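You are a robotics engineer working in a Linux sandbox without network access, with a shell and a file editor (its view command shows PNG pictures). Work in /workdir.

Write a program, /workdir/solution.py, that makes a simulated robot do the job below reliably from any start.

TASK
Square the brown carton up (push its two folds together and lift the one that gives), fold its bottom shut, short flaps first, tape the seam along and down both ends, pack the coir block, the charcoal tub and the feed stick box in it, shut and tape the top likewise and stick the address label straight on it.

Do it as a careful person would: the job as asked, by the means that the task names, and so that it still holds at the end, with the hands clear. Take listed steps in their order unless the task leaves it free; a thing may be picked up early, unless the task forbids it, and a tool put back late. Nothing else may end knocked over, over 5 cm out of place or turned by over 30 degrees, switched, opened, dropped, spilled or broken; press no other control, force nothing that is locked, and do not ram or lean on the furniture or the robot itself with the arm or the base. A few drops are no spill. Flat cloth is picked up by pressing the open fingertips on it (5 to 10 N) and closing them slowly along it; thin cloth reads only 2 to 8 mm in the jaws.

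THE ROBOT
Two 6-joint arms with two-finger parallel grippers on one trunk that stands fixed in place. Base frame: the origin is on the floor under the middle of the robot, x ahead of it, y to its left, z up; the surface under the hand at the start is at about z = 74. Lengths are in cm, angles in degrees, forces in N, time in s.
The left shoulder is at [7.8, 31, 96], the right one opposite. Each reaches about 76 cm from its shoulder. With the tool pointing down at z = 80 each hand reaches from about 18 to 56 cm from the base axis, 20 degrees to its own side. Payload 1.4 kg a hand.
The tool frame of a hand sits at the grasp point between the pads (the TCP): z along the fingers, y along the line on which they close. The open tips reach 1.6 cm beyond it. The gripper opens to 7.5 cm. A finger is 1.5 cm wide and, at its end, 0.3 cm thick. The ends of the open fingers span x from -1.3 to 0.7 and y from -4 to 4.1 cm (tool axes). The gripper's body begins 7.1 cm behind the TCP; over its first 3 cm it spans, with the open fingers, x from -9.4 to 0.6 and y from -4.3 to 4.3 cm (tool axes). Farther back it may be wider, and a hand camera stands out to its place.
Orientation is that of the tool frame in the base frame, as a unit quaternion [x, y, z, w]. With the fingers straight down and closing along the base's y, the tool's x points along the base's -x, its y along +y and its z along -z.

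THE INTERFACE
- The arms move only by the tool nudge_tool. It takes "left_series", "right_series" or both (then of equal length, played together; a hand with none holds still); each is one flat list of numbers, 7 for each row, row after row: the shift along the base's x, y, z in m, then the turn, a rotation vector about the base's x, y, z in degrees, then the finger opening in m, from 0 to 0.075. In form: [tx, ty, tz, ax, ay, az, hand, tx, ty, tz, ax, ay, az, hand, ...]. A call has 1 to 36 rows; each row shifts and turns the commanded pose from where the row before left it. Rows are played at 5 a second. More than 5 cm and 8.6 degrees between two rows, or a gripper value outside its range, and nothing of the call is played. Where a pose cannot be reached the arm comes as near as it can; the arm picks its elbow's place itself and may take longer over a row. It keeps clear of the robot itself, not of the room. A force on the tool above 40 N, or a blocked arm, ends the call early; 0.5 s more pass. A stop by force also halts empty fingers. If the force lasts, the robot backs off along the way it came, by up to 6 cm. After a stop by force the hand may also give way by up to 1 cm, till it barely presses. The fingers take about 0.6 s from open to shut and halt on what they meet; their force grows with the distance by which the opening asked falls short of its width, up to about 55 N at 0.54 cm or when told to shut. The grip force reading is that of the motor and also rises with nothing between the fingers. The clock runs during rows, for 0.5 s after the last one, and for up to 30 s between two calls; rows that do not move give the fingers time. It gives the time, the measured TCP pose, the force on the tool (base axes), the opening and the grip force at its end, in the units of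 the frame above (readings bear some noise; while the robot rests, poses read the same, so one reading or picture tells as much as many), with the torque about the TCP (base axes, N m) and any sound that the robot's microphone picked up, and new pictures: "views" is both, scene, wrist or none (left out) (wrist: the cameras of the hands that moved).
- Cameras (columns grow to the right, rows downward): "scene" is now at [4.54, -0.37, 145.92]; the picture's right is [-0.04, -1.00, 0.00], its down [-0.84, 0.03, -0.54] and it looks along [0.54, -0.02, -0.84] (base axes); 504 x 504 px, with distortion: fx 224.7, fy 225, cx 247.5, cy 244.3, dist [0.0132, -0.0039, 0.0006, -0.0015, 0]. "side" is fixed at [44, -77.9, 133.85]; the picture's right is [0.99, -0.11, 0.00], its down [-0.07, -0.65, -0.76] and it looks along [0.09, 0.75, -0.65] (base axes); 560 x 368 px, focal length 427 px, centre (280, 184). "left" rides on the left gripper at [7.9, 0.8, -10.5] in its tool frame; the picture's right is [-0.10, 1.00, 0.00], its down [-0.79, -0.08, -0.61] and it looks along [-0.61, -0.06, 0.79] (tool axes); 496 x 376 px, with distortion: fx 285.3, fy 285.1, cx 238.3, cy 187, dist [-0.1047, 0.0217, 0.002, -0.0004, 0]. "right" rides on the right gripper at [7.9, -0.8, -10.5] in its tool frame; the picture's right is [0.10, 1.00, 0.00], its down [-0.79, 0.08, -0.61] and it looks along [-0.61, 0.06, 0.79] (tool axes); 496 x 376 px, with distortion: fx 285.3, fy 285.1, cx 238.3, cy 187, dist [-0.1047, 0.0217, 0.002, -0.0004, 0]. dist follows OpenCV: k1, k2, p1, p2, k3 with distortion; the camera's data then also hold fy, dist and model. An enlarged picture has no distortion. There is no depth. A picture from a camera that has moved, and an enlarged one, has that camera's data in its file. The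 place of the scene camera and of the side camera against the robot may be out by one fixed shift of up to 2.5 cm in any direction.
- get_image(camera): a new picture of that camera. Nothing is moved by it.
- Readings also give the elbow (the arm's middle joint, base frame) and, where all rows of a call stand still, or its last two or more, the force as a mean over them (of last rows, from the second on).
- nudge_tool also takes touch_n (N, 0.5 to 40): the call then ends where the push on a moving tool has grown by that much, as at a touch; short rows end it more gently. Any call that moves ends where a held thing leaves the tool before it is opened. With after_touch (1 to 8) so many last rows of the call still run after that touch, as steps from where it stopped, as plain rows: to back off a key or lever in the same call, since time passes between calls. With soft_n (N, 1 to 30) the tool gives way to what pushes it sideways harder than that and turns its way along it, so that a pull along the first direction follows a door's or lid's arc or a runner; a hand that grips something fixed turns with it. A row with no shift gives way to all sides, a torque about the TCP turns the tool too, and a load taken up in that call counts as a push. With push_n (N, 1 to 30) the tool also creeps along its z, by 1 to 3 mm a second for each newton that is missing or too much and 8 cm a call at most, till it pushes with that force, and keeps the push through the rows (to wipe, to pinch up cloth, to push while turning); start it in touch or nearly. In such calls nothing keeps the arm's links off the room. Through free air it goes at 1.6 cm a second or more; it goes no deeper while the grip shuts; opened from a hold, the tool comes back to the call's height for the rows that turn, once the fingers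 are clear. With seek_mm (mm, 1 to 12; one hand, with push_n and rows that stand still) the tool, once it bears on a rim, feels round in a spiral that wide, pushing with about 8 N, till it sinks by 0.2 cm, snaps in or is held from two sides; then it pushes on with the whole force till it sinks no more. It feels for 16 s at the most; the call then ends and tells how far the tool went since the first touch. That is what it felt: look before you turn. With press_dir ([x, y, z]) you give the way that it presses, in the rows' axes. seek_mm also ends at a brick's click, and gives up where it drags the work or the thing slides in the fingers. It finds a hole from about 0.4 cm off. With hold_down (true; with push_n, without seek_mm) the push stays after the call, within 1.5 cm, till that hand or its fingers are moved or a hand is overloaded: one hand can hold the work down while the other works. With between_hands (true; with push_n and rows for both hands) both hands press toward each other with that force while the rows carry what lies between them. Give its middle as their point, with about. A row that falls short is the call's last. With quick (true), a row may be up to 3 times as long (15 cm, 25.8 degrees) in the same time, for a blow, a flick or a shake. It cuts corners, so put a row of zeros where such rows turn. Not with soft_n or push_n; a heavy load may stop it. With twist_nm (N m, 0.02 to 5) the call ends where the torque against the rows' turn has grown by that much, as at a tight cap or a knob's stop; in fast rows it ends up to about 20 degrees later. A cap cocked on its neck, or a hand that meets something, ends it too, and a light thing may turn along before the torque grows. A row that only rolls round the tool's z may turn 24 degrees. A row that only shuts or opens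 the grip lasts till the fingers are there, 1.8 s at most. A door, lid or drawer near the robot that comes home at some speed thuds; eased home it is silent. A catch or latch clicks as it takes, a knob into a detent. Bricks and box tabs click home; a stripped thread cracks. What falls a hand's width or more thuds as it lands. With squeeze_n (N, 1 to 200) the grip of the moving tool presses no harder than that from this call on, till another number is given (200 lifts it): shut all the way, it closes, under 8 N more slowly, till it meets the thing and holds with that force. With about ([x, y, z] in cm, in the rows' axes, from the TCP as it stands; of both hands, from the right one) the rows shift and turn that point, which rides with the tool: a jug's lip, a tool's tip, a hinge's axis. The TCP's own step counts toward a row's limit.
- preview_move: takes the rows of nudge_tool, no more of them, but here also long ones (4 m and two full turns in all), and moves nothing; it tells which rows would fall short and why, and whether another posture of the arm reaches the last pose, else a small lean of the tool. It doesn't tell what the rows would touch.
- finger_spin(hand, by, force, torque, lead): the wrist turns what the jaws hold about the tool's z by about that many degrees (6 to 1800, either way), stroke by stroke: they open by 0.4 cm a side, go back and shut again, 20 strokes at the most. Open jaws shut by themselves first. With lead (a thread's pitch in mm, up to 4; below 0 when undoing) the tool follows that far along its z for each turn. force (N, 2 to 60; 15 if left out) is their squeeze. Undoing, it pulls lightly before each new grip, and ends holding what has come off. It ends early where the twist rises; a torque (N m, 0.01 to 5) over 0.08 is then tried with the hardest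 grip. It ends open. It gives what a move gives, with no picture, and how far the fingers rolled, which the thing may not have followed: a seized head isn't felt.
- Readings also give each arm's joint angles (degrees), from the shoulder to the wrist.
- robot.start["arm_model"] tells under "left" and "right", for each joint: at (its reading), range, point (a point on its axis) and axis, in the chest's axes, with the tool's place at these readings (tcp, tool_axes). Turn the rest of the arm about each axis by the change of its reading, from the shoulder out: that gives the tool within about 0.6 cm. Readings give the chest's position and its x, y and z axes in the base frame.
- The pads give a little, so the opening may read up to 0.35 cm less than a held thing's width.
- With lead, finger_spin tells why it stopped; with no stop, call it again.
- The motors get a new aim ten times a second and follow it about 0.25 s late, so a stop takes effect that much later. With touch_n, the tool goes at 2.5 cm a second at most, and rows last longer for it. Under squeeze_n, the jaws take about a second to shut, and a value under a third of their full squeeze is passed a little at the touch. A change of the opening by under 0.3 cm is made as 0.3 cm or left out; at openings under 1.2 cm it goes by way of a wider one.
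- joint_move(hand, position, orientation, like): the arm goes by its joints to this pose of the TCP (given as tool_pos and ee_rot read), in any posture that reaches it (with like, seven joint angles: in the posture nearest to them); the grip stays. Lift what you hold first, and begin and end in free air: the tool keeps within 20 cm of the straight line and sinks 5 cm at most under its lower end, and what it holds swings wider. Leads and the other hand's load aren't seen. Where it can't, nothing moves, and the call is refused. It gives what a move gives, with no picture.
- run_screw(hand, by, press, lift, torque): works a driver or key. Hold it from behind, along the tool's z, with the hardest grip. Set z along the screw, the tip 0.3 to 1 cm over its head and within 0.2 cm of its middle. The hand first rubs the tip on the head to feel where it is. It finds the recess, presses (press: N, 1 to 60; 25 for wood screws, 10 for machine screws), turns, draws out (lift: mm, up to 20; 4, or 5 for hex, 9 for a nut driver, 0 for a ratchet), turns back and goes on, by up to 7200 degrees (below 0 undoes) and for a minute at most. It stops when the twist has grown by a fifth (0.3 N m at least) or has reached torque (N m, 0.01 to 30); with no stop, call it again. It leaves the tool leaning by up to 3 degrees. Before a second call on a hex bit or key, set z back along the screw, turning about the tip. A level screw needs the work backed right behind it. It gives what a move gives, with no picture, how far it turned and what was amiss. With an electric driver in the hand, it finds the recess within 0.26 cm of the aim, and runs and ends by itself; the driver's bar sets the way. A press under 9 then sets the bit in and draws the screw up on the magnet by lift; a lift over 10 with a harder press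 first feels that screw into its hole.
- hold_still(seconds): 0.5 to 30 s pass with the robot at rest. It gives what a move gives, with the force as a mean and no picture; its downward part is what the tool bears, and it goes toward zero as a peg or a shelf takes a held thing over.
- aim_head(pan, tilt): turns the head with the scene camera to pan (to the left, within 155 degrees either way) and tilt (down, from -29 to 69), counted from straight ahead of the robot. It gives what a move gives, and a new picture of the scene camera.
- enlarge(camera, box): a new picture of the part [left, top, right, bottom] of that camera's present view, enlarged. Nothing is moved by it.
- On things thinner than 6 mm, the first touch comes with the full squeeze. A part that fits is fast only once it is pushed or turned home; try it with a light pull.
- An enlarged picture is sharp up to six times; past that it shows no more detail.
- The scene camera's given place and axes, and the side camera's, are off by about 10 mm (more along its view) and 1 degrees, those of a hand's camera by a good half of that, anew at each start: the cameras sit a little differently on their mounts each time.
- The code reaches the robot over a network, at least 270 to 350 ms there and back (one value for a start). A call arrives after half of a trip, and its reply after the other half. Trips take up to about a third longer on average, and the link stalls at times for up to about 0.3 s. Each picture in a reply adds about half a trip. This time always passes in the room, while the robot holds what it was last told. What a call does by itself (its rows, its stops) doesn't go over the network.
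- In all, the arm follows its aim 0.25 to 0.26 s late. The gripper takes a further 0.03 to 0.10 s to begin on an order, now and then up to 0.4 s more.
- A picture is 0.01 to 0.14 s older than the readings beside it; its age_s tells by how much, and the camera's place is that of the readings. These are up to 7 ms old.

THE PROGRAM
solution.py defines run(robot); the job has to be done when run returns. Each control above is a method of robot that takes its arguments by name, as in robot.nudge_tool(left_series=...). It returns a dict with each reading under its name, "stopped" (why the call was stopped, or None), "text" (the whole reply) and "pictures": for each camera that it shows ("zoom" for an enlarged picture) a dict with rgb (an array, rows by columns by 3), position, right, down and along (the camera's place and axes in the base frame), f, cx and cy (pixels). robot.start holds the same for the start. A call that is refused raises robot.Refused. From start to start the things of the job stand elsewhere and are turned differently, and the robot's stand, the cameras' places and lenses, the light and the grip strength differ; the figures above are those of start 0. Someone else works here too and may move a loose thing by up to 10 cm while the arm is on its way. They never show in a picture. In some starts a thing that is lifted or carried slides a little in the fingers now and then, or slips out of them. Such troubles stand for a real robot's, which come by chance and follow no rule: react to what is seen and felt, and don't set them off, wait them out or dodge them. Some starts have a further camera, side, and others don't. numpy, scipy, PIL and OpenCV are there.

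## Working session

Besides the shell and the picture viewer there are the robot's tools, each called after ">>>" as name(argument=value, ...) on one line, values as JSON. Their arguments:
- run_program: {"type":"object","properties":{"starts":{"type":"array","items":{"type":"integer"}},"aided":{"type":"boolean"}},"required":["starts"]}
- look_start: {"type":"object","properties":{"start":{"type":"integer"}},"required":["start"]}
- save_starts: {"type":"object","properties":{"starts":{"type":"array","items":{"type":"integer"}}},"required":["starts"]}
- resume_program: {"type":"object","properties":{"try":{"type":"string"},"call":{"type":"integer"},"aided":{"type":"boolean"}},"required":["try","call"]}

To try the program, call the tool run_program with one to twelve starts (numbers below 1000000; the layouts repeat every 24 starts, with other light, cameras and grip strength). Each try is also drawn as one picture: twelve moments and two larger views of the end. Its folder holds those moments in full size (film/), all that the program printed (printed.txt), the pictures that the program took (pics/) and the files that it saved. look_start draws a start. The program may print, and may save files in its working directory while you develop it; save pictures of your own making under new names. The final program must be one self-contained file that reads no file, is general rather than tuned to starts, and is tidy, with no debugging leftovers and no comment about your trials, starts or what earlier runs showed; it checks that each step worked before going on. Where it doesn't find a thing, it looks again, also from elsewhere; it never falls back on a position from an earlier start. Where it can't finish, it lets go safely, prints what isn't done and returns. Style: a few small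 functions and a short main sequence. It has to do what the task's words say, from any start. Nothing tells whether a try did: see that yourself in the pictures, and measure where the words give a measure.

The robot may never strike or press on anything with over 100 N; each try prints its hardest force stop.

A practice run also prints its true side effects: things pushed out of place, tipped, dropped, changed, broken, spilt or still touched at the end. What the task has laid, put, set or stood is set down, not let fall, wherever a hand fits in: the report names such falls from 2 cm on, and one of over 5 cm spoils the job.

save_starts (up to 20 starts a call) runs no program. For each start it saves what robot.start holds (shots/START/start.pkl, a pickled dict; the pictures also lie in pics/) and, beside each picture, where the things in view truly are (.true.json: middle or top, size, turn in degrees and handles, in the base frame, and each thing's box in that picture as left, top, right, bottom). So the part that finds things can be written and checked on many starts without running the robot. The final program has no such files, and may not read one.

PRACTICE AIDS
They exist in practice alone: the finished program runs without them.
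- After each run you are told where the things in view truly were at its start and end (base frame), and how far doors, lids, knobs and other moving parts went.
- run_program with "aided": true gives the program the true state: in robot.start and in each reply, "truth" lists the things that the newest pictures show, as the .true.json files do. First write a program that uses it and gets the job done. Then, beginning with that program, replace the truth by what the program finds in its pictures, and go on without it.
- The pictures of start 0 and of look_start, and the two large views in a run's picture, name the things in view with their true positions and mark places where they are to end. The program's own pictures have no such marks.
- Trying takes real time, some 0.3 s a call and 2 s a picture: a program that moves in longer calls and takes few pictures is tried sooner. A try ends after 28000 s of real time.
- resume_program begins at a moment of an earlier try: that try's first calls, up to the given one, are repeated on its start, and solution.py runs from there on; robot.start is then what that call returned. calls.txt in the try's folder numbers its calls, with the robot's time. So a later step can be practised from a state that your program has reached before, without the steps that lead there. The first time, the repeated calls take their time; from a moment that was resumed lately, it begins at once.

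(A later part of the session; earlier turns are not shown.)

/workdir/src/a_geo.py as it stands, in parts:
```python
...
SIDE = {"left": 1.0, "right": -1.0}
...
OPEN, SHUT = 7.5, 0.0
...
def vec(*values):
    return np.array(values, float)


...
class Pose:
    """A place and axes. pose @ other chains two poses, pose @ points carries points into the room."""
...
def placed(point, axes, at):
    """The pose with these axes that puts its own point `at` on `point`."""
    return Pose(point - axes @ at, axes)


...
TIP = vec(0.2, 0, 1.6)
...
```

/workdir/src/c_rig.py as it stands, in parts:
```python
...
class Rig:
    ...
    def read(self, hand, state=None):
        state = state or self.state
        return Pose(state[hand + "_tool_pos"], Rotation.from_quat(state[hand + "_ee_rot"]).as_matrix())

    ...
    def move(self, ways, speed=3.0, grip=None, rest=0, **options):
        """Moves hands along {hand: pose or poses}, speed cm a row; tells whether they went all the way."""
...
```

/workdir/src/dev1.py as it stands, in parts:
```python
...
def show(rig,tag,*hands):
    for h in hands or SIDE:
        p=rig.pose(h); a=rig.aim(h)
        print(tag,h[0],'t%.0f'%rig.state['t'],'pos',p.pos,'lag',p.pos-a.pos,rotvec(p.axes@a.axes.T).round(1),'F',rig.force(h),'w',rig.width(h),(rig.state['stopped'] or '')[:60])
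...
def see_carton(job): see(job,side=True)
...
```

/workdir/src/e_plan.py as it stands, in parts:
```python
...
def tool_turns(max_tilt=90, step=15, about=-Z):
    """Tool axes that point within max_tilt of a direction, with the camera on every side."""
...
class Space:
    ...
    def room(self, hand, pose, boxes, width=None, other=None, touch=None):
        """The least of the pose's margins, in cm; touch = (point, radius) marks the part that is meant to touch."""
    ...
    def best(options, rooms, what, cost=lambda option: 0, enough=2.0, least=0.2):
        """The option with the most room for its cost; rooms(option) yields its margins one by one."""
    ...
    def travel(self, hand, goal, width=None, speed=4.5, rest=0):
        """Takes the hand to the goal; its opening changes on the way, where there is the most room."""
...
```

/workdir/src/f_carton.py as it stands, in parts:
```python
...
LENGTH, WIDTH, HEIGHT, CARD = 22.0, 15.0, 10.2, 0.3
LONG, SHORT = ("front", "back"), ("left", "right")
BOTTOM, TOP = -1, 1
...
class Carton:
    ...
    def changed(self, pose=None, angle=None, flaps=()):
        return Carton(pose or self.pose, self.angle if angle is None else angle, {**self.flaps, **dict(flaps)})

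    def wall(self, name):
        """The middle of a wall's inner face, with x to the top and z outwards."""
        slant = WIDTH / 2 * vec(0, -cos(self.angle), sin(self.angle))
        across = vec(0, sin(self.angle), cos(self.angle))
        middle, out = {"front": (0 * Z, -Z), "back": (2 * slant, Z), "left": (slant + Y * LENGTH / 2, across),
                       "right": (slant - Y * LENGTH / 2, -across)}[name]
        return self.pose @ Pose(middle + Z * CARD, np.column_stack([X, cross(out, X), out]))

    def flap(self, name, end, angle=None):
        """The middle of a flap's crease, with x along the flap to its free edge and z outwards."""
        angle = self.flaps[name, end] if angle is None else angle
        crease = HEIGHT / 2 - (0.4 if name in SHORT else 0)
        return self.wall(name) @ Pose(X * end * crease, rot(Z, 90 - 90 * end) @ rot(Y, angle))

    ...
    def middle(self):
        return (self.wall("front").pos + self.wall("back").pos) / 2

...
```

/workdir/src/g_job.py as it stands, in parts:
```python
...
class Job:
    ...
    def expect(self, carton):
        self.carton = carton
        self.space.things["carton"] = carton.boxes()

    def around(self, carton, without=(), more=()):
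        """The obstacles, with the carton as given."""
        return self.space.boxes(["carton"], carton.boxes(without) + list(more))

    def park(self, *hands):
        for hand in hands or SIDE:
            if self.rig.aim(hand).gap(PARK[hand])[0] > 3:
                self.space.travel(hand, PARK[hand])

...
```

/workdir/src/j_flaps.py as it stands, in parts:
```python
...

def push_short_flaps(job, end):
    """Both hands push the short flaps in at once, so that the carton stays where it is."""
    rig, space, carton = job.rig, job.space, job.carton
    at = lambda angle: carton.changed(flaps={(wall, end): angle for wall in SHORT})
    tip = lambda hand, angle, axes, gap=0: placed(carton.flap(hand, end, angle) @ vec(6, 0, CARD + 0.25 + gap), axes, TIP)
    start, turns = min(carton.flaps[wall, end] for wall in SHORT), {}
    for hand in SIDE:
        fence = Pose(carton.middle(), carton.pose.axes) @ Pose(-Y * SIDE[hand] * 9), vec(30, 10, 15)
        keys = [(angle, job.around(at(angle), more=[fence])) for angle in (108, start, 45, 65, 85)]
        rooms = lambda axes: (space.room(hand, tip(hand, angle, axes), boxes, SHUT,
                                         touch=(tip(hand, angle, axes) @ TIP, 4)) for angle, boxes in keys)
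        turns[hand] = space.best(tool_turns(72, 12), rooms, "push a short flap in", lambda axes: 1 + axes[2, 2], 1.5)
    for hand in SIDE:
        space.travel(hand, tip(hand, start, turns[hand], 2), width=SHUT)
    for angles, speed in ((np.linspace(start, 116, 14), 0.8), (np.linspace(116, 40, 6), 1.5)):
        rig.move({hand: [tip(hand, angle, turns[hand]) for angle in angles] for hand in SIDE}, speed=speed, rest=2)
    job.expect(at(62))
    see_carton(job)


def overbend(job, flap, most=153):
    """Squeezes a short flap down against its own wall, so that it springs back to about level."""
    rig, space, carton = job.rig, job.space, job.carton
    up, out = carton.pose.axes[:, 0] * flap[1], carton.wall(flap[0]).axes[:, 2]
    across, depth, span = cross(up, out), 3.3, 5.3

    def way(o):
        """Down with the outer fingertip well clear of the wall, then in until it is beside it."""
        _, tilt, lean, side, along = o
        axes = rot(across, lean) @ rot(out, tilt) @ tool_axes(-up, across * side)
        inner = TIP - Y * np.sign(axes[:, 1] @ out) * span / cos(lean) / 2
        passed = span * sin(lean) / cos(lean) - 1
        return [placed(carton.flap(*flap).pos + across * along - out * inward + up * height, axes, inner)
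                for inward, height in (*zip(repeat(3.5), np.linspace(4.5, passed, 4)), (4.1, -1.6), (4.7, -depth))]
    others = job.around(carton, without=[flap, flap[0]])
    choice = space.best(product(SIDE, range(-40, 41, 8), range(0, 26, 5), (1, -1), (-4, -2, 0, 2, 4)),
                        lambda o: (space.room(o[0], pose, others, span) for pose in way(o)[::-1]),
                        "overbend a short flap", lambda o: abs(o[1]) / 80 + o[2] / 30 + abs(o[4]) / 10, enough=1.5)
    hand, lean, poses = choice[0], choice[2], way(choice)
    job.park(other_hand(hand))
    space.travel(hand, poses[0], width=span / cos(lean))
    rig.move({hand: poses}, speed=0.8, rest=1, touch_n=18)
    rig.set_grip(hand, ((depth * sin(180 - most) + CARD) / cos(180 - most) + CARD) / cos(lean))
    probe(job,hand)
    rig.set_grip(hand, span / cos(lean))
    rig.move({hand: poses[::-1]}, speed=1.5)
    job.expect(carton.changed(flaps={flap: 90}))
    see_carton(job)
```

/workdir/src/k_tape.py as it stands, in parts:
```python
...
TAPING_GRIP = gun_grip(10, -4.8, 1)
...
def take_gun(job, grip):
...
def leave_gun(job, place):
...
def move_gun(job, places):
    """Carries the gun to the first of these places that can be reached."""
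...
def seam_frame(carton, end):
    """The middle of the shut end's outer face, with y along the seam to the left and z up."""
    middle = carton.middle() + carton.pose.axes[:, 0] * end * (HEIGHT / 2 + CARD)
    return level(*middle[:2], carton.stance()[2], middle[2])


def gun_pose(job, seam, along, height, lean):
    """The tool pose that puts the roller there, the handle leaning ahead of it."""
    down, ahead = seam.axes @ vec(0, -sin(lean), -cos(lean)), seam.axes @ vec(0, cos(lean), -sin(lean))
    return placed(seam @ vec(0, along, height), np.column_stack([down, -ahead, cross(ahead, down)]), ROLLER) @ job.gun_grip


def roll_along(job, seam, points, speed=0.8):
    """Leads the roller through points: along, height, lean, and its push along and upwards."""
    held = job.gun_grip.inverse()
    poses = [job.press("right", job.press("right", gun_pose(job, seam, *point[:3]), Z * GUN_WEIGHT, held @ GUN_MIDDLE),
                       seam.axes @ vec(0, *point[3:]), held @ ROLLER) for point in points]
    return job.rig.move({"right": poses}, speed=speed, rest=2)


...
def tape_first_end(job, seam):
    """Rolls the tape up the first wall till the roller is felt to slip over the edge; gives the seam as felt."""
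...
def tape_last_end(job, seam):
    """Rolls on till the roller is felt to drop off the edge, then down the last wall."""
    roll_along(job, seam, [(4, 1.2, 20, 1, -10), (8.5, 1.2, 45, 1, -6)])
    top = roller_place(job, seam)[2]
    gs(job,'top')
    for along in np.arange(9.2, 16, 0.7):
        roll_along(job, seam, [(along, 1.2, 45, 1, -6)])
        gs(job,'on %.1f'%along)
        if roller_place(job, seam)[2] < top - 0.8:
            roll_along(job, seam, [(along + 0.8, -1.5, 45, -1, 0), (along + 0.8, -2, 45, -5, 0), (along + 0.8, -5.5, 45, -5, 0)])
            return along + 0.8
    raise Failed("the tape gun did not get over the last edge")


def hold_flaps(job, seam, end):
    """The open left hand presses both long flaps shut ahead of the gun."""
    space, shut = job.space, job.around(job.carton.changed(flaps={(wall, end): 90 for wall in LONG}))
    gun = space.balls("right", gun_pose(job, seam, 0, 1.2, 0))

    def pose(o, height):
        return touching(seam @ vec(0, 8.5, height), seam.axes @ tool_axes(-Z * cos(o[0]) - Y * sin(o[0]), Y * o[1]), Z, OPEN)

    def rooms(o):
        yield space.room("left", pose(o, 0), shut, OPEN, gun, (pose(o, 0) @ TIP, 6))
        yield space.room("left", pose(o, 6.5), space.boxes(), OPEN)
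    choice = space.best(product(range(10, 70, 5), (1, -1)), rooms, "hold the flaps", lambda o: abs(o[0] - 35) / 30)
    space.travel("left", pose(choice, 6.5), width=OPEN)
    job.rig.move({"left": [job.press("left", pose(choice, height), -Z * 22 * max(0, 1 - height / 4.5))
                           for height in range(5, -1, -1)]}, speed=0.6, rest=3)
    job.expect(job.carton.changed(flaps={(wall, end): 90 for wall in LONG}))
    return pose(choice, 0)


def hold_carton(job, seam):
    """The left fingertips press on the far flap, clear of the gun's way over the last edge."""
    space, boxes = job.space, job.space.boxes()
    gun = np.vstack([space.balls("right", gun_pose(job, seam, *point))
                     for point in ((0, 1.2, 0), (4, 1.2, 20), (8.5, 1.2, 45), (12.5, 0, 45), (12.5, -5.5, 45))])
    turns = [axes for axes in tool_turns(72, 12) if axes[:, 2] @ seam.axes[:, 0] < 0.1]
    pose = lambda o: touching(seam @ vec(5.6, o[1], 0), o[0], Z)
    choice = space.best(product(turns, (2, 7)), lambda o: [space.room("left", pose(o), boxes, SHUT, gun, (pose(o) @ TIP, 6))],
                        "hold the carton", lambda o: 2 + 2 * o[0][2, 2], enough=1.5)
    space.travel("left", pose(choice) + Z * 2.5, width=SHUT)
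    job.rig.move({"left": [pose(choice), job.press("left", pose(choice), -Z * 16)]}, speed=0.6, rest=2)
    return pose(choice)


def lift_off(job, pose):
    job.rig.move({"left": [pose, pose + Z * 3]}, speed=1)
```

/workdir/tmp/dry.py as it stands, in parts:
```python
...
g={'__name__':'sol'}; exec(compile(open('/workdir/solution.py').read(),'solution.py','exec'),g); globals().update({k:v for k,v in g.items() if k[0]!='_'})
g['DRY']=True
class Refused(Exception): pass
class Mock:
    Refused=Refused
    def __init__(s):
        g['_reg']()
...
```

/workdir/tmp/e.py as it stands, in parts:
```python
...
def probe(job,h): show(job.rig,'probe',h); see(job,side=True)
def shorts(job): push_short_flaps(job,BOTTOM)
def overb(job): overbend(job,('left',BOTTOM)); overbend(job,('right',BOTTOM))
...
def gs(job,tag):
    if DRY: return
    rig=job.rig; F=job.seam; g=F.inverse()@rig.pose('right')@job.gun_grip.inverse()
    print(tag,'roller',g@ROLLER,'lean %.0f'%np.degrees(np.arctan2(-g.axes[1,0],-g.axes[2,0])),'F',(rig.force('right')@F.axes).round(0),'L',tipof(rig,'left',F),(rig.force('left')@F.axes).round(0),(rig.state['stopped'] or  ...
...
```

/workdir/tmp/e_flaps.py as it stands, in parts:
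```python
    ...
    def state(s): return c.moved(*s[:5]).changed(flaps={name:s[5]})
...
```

```bash
cd /workdir
python3 - <<'E'
s=open('src/k_tape.py').read()
s=s.replace("""            roll_along(job, seam, [(along + 0.8, -1.5, 45, -1, 0), (along + 0.8, -2, 45, -5, 0), (along + 0.8, -5.5, 45, -5, 0)])
            return along + 0.8
""","""            along += 0.8
            roll_along(job, seam, [(along, -1.5, 45, -1, 0), (along, -2, 45, -4.5, 0), (along, -5.3, 45, -4.5, 0)])
            gs(job,'down')
            return along
""")
s=s.replace('''def hold_flaps(''','''def cut_tape(job, seam, along):
    """Tilts the gun till its blade meets the wall, and takes it away."""
    for lean in (35, 25, 15):
        roll_along(job, seam, [(along, -5.3, lean, -4.5, 0)])
        gs(job,'cut')
        if "snap" in job.rig.state["text"]:
            break
    roll_along(job, seam, [(along + 3, -5.3, lean, 0, 0), (along + 4, 3, lean, 0, 0)], 1.5)
    gs(job,'off')


def hold_flaps(''')
s=s.replace("-Z * 16)]}","-Z * 22)]}")
s+='''

def tape_seam(job, end):
    take_gun(job, TAPING_GRIP)
    job.seam = seam = seam_frame(job.carton, end)
    job.space.travel("right", gun_pose(job, seam, -16, -5, -22))
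    held = hold_flaps(job, seam, end)
    see_carton(job)
    job.seam = seam = seam_frame(job.carton, end)
    job.seam = seam = tape_first_end(job, seam)
    lift_off(job, held)
    held = hold_carton(job, seam)
    gs(job,'hold2'); see_carton(job)
    cut_tape(job, seam, tape_last_end(job, seam))
    lift_off(job, held)
    job.park("left")
    leave_gun(job, job.gun)
'''
open('src/k_tape.py','w').write(s)
s=open('tmp/dry.py').read()
s=s.replace("g['DRY']=True","""g['DRY']=True
def _fake():
    g['_n']=g.get('_n',0)+1
    return g['_n']
_rp=g['roller_place']; g['roller_place']=lambda job,seam:(lambda p:p+vec(0,3*(p[2]>0),-3*(p[1]>11.5)))(_rp(job,seam))""")
open('tmp/dry.py','w').write(s)
E
cat >> tmp/e.py <<'E'
def ttape(job): tape_seam(job,TOP); job.park(); see_carton(job)
def ghome(job): move_gun(job,[job.home]); job.park()
E
./m ttape,ghome 066 tlongs +v
```

```text
  no hold the flaps (40, 1) [2.57 0.17]
  no hold the flaps (45, 1) [2.57 0.17]
  no hold the flaps (35, 1) [2.57 0.17]
Traceback (most recent call last):
  File "solution.py", line 1557, in run
    step(job); job.rig.robot=None
    ~~~~^^^^^
  File "solution.py", line 1528, in ttape
    def ttape(job): tape_seam(job,TOP); job.park(); see_carton(job)
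                    ~~~~~~~~~^^^^^^^^^
  File "solution.py", line 1183, in tape_seam
    held = hold_flaps(job, seam, end)
  File "solution.py", line 1153, in hold_flaps
    choice = space.best(product(range(10, 70, 5), (1, -1)), rooms, "hold the flaps", lambda o: abs(o[0] - 35) / 30)
  File "solution.py", line 1437, in _best2
    t0=time.time(); o=_best(options,rooms,what,*a,**k)
                      ~~~~~^^^^^^^^^^^^^^^^^^^^^^^^^^^
  File "solution.py", line 669, in best
    raise Failed("found no way to " + what)
sol.Failed: found no way to hold the flaps


resume 066_start0 call 387
```

```bash
cd /workdir; python3 - <<'E'
s=open('src/j_flaps.py').read()
i=s.index('def push_short_flaps'); j=s.index('def overbend')
s=s[:i]+'''def push_flaps(job, walls, end):
    """Both hands push two facing flaps in at once, so that the carton stays where it is."""
    rig, space, carton = job.rig, job.space, job.carton
    if walls == LONG:
        walls = sorted(LONG, key=lambda wall: -carton.wall(wall).axes[0, 2])
    depth, aside, most = (6, 0, 116) if walls == SHORT else (5.3, 1.3, 97)
    flaps = {hand: (wall, end) for hand, wall in zip(SIDE, walls)}
    at = lambda angle: carton.changed(flaps={flap: angle for flap in flaps.values()})
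    start, turns = min(carton.flaps[flap] for flap in flaps.values()), {}

    def tip(hand, angle, axes, gap=0):
        point = carton.flap(*flaps[hand], angle) @ vec(depth, 0, CARD + 0.25 + gap)
        return placed(point + carton.pose.axes[:, 1] * SIDE[hand] * aside, axes, TIP)
    for hand in SIDE:
        fence = Pose(carton.middle(), carton.pose.axes) @ Pose(-Y * SIDE[hand] * 10), vec(30, 10, 15)
        keys = [(angle, job.around(at(angle), more=[fence])) for angle in np.linspace(most - 8, start, 5)]
        rooms = lambda axes: (space.room(hand, tip(hand, angle, axes), boxes, SHUT,
                                         touch=(tip(hand, angle, axes) @ TIP, 4)) for angle, boxes in keys)
        turns[hand] = space.best(tool_turns(72, 12), rooms, "push a flap in", lambda axes: 1 + axes[2, 2], 1.5)
    for hand in SIDE:
        space.travel(hand, tip(hand, start, turns[hand], 2), width=SHUT)
    for angles, speed in ((np.linspace(start, most, 14), 0.8), (np.linspace(most, 35, 6), 1.5)):
        rig.move({hand: [tip(hand, angle, turns[hand]) for angle in angles] for hand in SIDE}, speed=speed, rest=2)
        show(rig,'push'); see_carton(job)
    job.expect(at(0.55 * most))
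    see_carton(job)


'''+s[j:]
open('src/j_flaps.py','w').write(s)
s=open('tmp/e.py').read()
s=s.replace("push_short_flaps(job,","push_flaps(job,SHORT,")
s+="def tpress(job): push_flaps(job,LONG,TOP)\n"
open('tmp/e.py','w').write(s)
s=open('src/k_tape.py').read()
s=s.replace("def tape_seam(job, end):\n","def tape_seam(job, end):\n    job.park(\"left\")\n")
open('src/k_tape.py','w').write(s)
E
./m tpress,ttape,ghome 066 tlongs +v
```

```text
   > push a flap in [(array([ 0.4, -0.5, -0.8]), array([-0.8, -0.6, -0. ]))] room 2.0 0s
   > push a flap in [(array([ 0. ,  0.6, -0.8]), array([-0.8, -0.5, -0.3]))] room 2.0 0s
push l t1011 pos [ 44.08 -18.12  85.55] lag [ 0. -0. -0.] [-0.  0. -0.] F [ 1.8 -1.9 -2.6] w 0.0 
push r t1011 pos [ 42.32 -24.32  85.61] lag [ 0. -0.  0.] [ 0. -0.  0.] F [-0.1  0.2 -0.8] w 0.0 
push l t1013 pos [ 46.42 -16.72  90.31] lag [-0.  0.  0.] [-0.  0. -0.] F [ 1.8 -1.9 -2.6] w 0.0 
push r t1013 pos [ 39.96 -25.72  90.36] lag [ 0. -0.  0.] [ 0. -0. -0.] F [-0.1  0.2 -0.8] w 0.0 
-- tpress done, call 392, t 1013
   > hold the flaps [35, 1] room 2.6 0s
   > hold the carton [(array([-0.2, -0.7, -0.7]), array([-0.2, -0.6,  0.7])), 7] room 1.1 1s
-- ttape done, call 426, t 1116
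   > move the tape gun [0, 1] room 1.8 0s
-- ghome done, call 435, t 1130

resume 066_start0 call 387
```

```bash
cd /workdir && ls && wc -l src/*.py tmp/e.py tmp/e_square.py
```

```text
b.py
m
pics
runs
shots
solution.py
src
start0
tmp
  205 src/a_geo.py
  118 src/b_view.py
  110 src/c_rig.py
   40 src/cam.py
  116 src/d_cal.py
  107 src/dev0.py
  129 src/dev1.py
  159 src/e_plan.py
   69 src/f_carton.py
   44 src/g_job.py
   29 src/harness.py
   94 src/i_turn.py
   91 src/j_flaps.py
  196 src/k_tape.py
   96 src/kin.py
  136 src/l_pack.py
   43 src/rec.py
   72 tmp/e.py
   46 tmp/e_square.py
 1900 total
```

>>> resume_program(try="066_start0", call=387, aided=true)

```text
start 0: the program ran to its end; ended at 1189 s after 65 calls; force stops 0; side effects: none; picture: runs/067_start0/film.png
truly, at the start (base frame, cm): coir block middle [48.6, 3.6, 75.8], turned 7.0 degrees; brown carton inside top [40.8, -13.5, 81.8], turned -93.0 degrees; charcoal tub middle [68.4, -2.0, 76.8], turned -6.0 degrees; feed stick box middle [50.8, 15.9, 75.5], turned -97.0 degrees; address label middle [62.9, 12.0, 81.5], turned -83.0 degrees; brown carton back bottom flap middle [35.5, -28.2, 75.1], turned to 0.0 degrees (shut 90.0, open 0.0); brown carton front bottom flap middle [36.3, -13.2, 74.2], turned to 0.0 degrees (shut 90.0, open 0.0); brown carton right bottom flap middle [35.7, -31.7, 74.4], turned to -0.0 degrees (shut 90.0, open 0.0); brown carton left bottom flap middle [36.9, -9.7, 74.8], turned to 0.0 degrees (shut 90.0, open 0.0); brown carton back wall middle [44.4, -28.7, 75.1], turned to 178.0 degrees (shut 90.0, open 0.0); brown carton right wall middle [44.1, -32.2, 74.4], turned to 2.0 degrees (shut 90.0, open 0.0); brown carton left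 wall middle [45.4, -10.2, 74.8], turned to 2.0 degrees (shut 90.0, open 0.0); brown carton back top flap middle [53.2, -29.2, 75.1], turned to 0.0 degrees (shut 90.0, open 0.0); brown carton front top flap middle [54.1, -14.2, 74.2], turned to 0.0 degrees (shut 90.0, open 0.0); brown carton left top flap middle [53.9, -10.7, 74.8], turned to 0.0 degrees (shut 90.0, open 0.0); green tape gun middle [46.9, -49.0, 76.9], turned 5.0 degrees
truly, at the end (base frame, cm): brown carton middle [50.2, -17.3, 79.2], turned -58.0 degrees; coir block middle [47.9, -18.9, 76.5], turned 122.0 degrees; charcoal tub middle [42.0, -21.1, 77.2], turned 91.0 degrees; feed stick box middle [45.7, -27.9, 76.2], turned 120.0 degrees; address label middle [62.9, 12.0, 81.5], turned -83.0 degrees; brown carton back top flap middle [40.4, -23.5, 84.3], turned to 90.3 degrees (shut 90.0, open 0.0); brown carton back wall middle [37.2, -25.5, 79.2], turned to 90.2 degrees (shut 90.0, open 0.0); brown carton right top flap middle [47.6, -27.6, 83.9], turned to 90.0 degrees (shut 90.0, open 0.0); green tape gun middle [46.7, -49.5, 76.9], turned 4.0 degrees; brown carton right wall middle [49.7, -30.8, 79.2], turned to 89.8 degrees (shut 90.0, open 0.0); brown carton left top flap middle [39.8, -15.1, 83.9], turned to 90.0 degrees (shut 90.0, open 0.0); brown carton back bottom flap middle [40.4, -23.5, 74.2], turned to 90.0 degrees (shut 90.0, open 0.0); brown carton front top flap middle [47.0, -19.3, 84.3], turned to 90.3 degrees (shut 90.0, open 0.0); brown carton left wall middle [37.7, -11.9, 79.2], turned to 89.8 degrees (shut 90.0, open 0.0); brown carton left bottom flap middle [39.8, -15.1, 74.5], turned to 89.7 degrees (shut 90.0, open 0.0)
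truly, parts that move: brown carton back bottom flap turns from 90 (shut) to 0 (open) degrees: 0 at the start, 0 to 90.2 on the way, 90 at the end; brown carton front bottom flap turns from 90 (shut) to 0 (open) degrees: 0 at the start, 0 to 90.2 on the way, 90 at the end; brown carton right bottom flap turns from 90 (shut) to 0 (open) degrees: -0 at the start, -0 to 89.9 on the way, 89.7 at the end; brown carton left bottom flap turns from 90 (shut) to 0 (open) degrees: 0 at the start, 0 to 89.9 on the way, 89.7 at the end; brown carton back wall turns from 90 (shut) to 0 (open) degrees: 178 at the start, 90.2 to 178 on the way, 90.2 at the end; brown carton right wall turns from 90 (shut) to 0 (open) degrees: 2 at the start, 2 to 89.8 on the way, 89.8 at the end; brown carton left wall turns from 90 (shut) to 0 (open) degrees: 2 at the start, 2 to 89.8 on the way, 89.8 at the end; brown carton back top flap turns from 90 (shut) to 0 (open) degrees: 0 at the start, -0.3 to 90.3 on the way, 90.3 at the end
1.1  31.  269.9] roll 0 z -0.2 ang 89.8 bb=90 fb=90 lb=90 rb=90 bt=48 ft=40 lt=87 rt=87
    carton [ 43.5 -21.1  31.  269.9] roll 0 z -0.2 ang 89.8 bb=90 fb=90 lb=90 rb=90 bt=48 ft=40 lt=87 rt=87
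-- tpress done, call 398, t 1019
   > hold the flaps [35, 1] room 1.3 0s
    carton [ 43.5 -21.1  31.  270. ] roll 0 z -0.2 ang 89.8 bb=90 fb=90 lb=90 rb=90 bt=90 ft=90 lt=90 rt=90
wall roller [ -0.09 -12.28  -2.76] lean -25 F [-1. -4. -6.] L [-0.36  9.93 -1.35] [-0.  3. 25.]  ['heard: rip, snap, rip']
up -1.8 roller [ -0.11 -12.32  -2.03] lean -25 F [ 0. -3. -6.] L [-0.36  9.93 -1.35] [-1.  3. 25.]  []
up -1.1 roller [ -0.14 -12.33  -1.37] lean -25 F [ 0. -4. -6.] L [-0.36  9.93 -1.35] [ 0.  3. 25.]  []
up -0.4 roller [ -0.04 -12.33  -0.64] lean -25 F [-1. -3. -5.] L [-0.36  9.93 -1.35] [ 0.  3. 25.]  []
up 0.3 roller [ -0.02 -11.49   0.77] lean -27 F [ 1. -6. -3.] L [-0.37  9.92 -1.35] [-0.  4. 26.]  ['heard: rip']
up 1.0 roller [-0.72 -9.53  1.74] lean -31 F [ 1. -1. -5.] L [-0.36  9.92 -1.35] [-0.  4. 25.]  []
   > hold the carton [(array([-0.2, -0.7, -0.7]), array([-0.2, -0.6,  0.7])), 7] room 1.1 0s
hold2 roller [-0.45  0.82  0.51] lean -1 F [ 0. -2.  5.] L [ 5.63  8.53 -0.56] [ 1.  3. 16.]  []
    carton [ 43.5 -21.1  31.  270. ] roll 0 z -0.2 ang 89.8 bb=90 fb=90 lb=90 rb=90 bt=90 ft=90 lt=90 rt=90
top roller [-0.41  8.82  0.48] lean 44 F [-1. -1.  2.] L [ 5.62  8.53 -0.55] [ 2.  3. 16.]  ['heard: rip, rip, rip, rip']
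on 9.2 roller [-0.36  9.61  0.48] lean 44 F [ 0. -2.  1.] L [ 5.62  8.53 -0.55] [ 2.  3. 16.]  ['heard: rip']
on 9.9 roller [-0.26 10.36  0.53] lean 44 F [-2. -2.  1.] L [ 5.61  8.54 -0.55] [ 2.  3. 17.]  []
on 10.6 roller [-0.32 11.    0.49] lean 44 F [-1. -2.  1.] L [ 5.61  8.54 -0.55] [ 1.  3. 16.]  []
on 11.3 roller [-0.5  12.86 -0.74] lean 41 F [-1. -1. -4.] L [ 5.61  8.53 -0.55] [ 3.  3. 16.]  []
down roller [ 0.16 12.35 -5.37] lean 44 F [-0.  4. -3.] L [ 5.6   8.52 -0.55] [ 3.  3. 17.]  ['heard: rip']
cut roller [ 0.32 12.27 -5.12] lean 34 F [ 1.  6. -5.] L [ 5.52  8.37 -0.54] [ 2.  1. 15.]  ['heard: snap']
off roller [-0.12 16.19  2.81] lean 35 F [ 1.  1. -6.] L [ 5.53  8.38 -0.55] [ 1.  2. 16.]  []
  gun want [ 45.7 -54.8  74. ] 50 is [46.3, -55.0, 76.9] 50.0 0
    carton [ 43.7 -21.4  32.3 270.5] roll -0 z -0.3 ang 89.8 bb=90 fb=90 lb=90 rb=90 bt=90 ft=90 lt=90 rt=90
-- ttape done, call 442, t 1165
   > move the tape gun [0, 1] room 1.8 0s
  gun want [ 46.9 -49.   74. ] 5 is [46.7, -49.5, 76.9] 4.0 0
-- ghome done, call 452, t 1188
```

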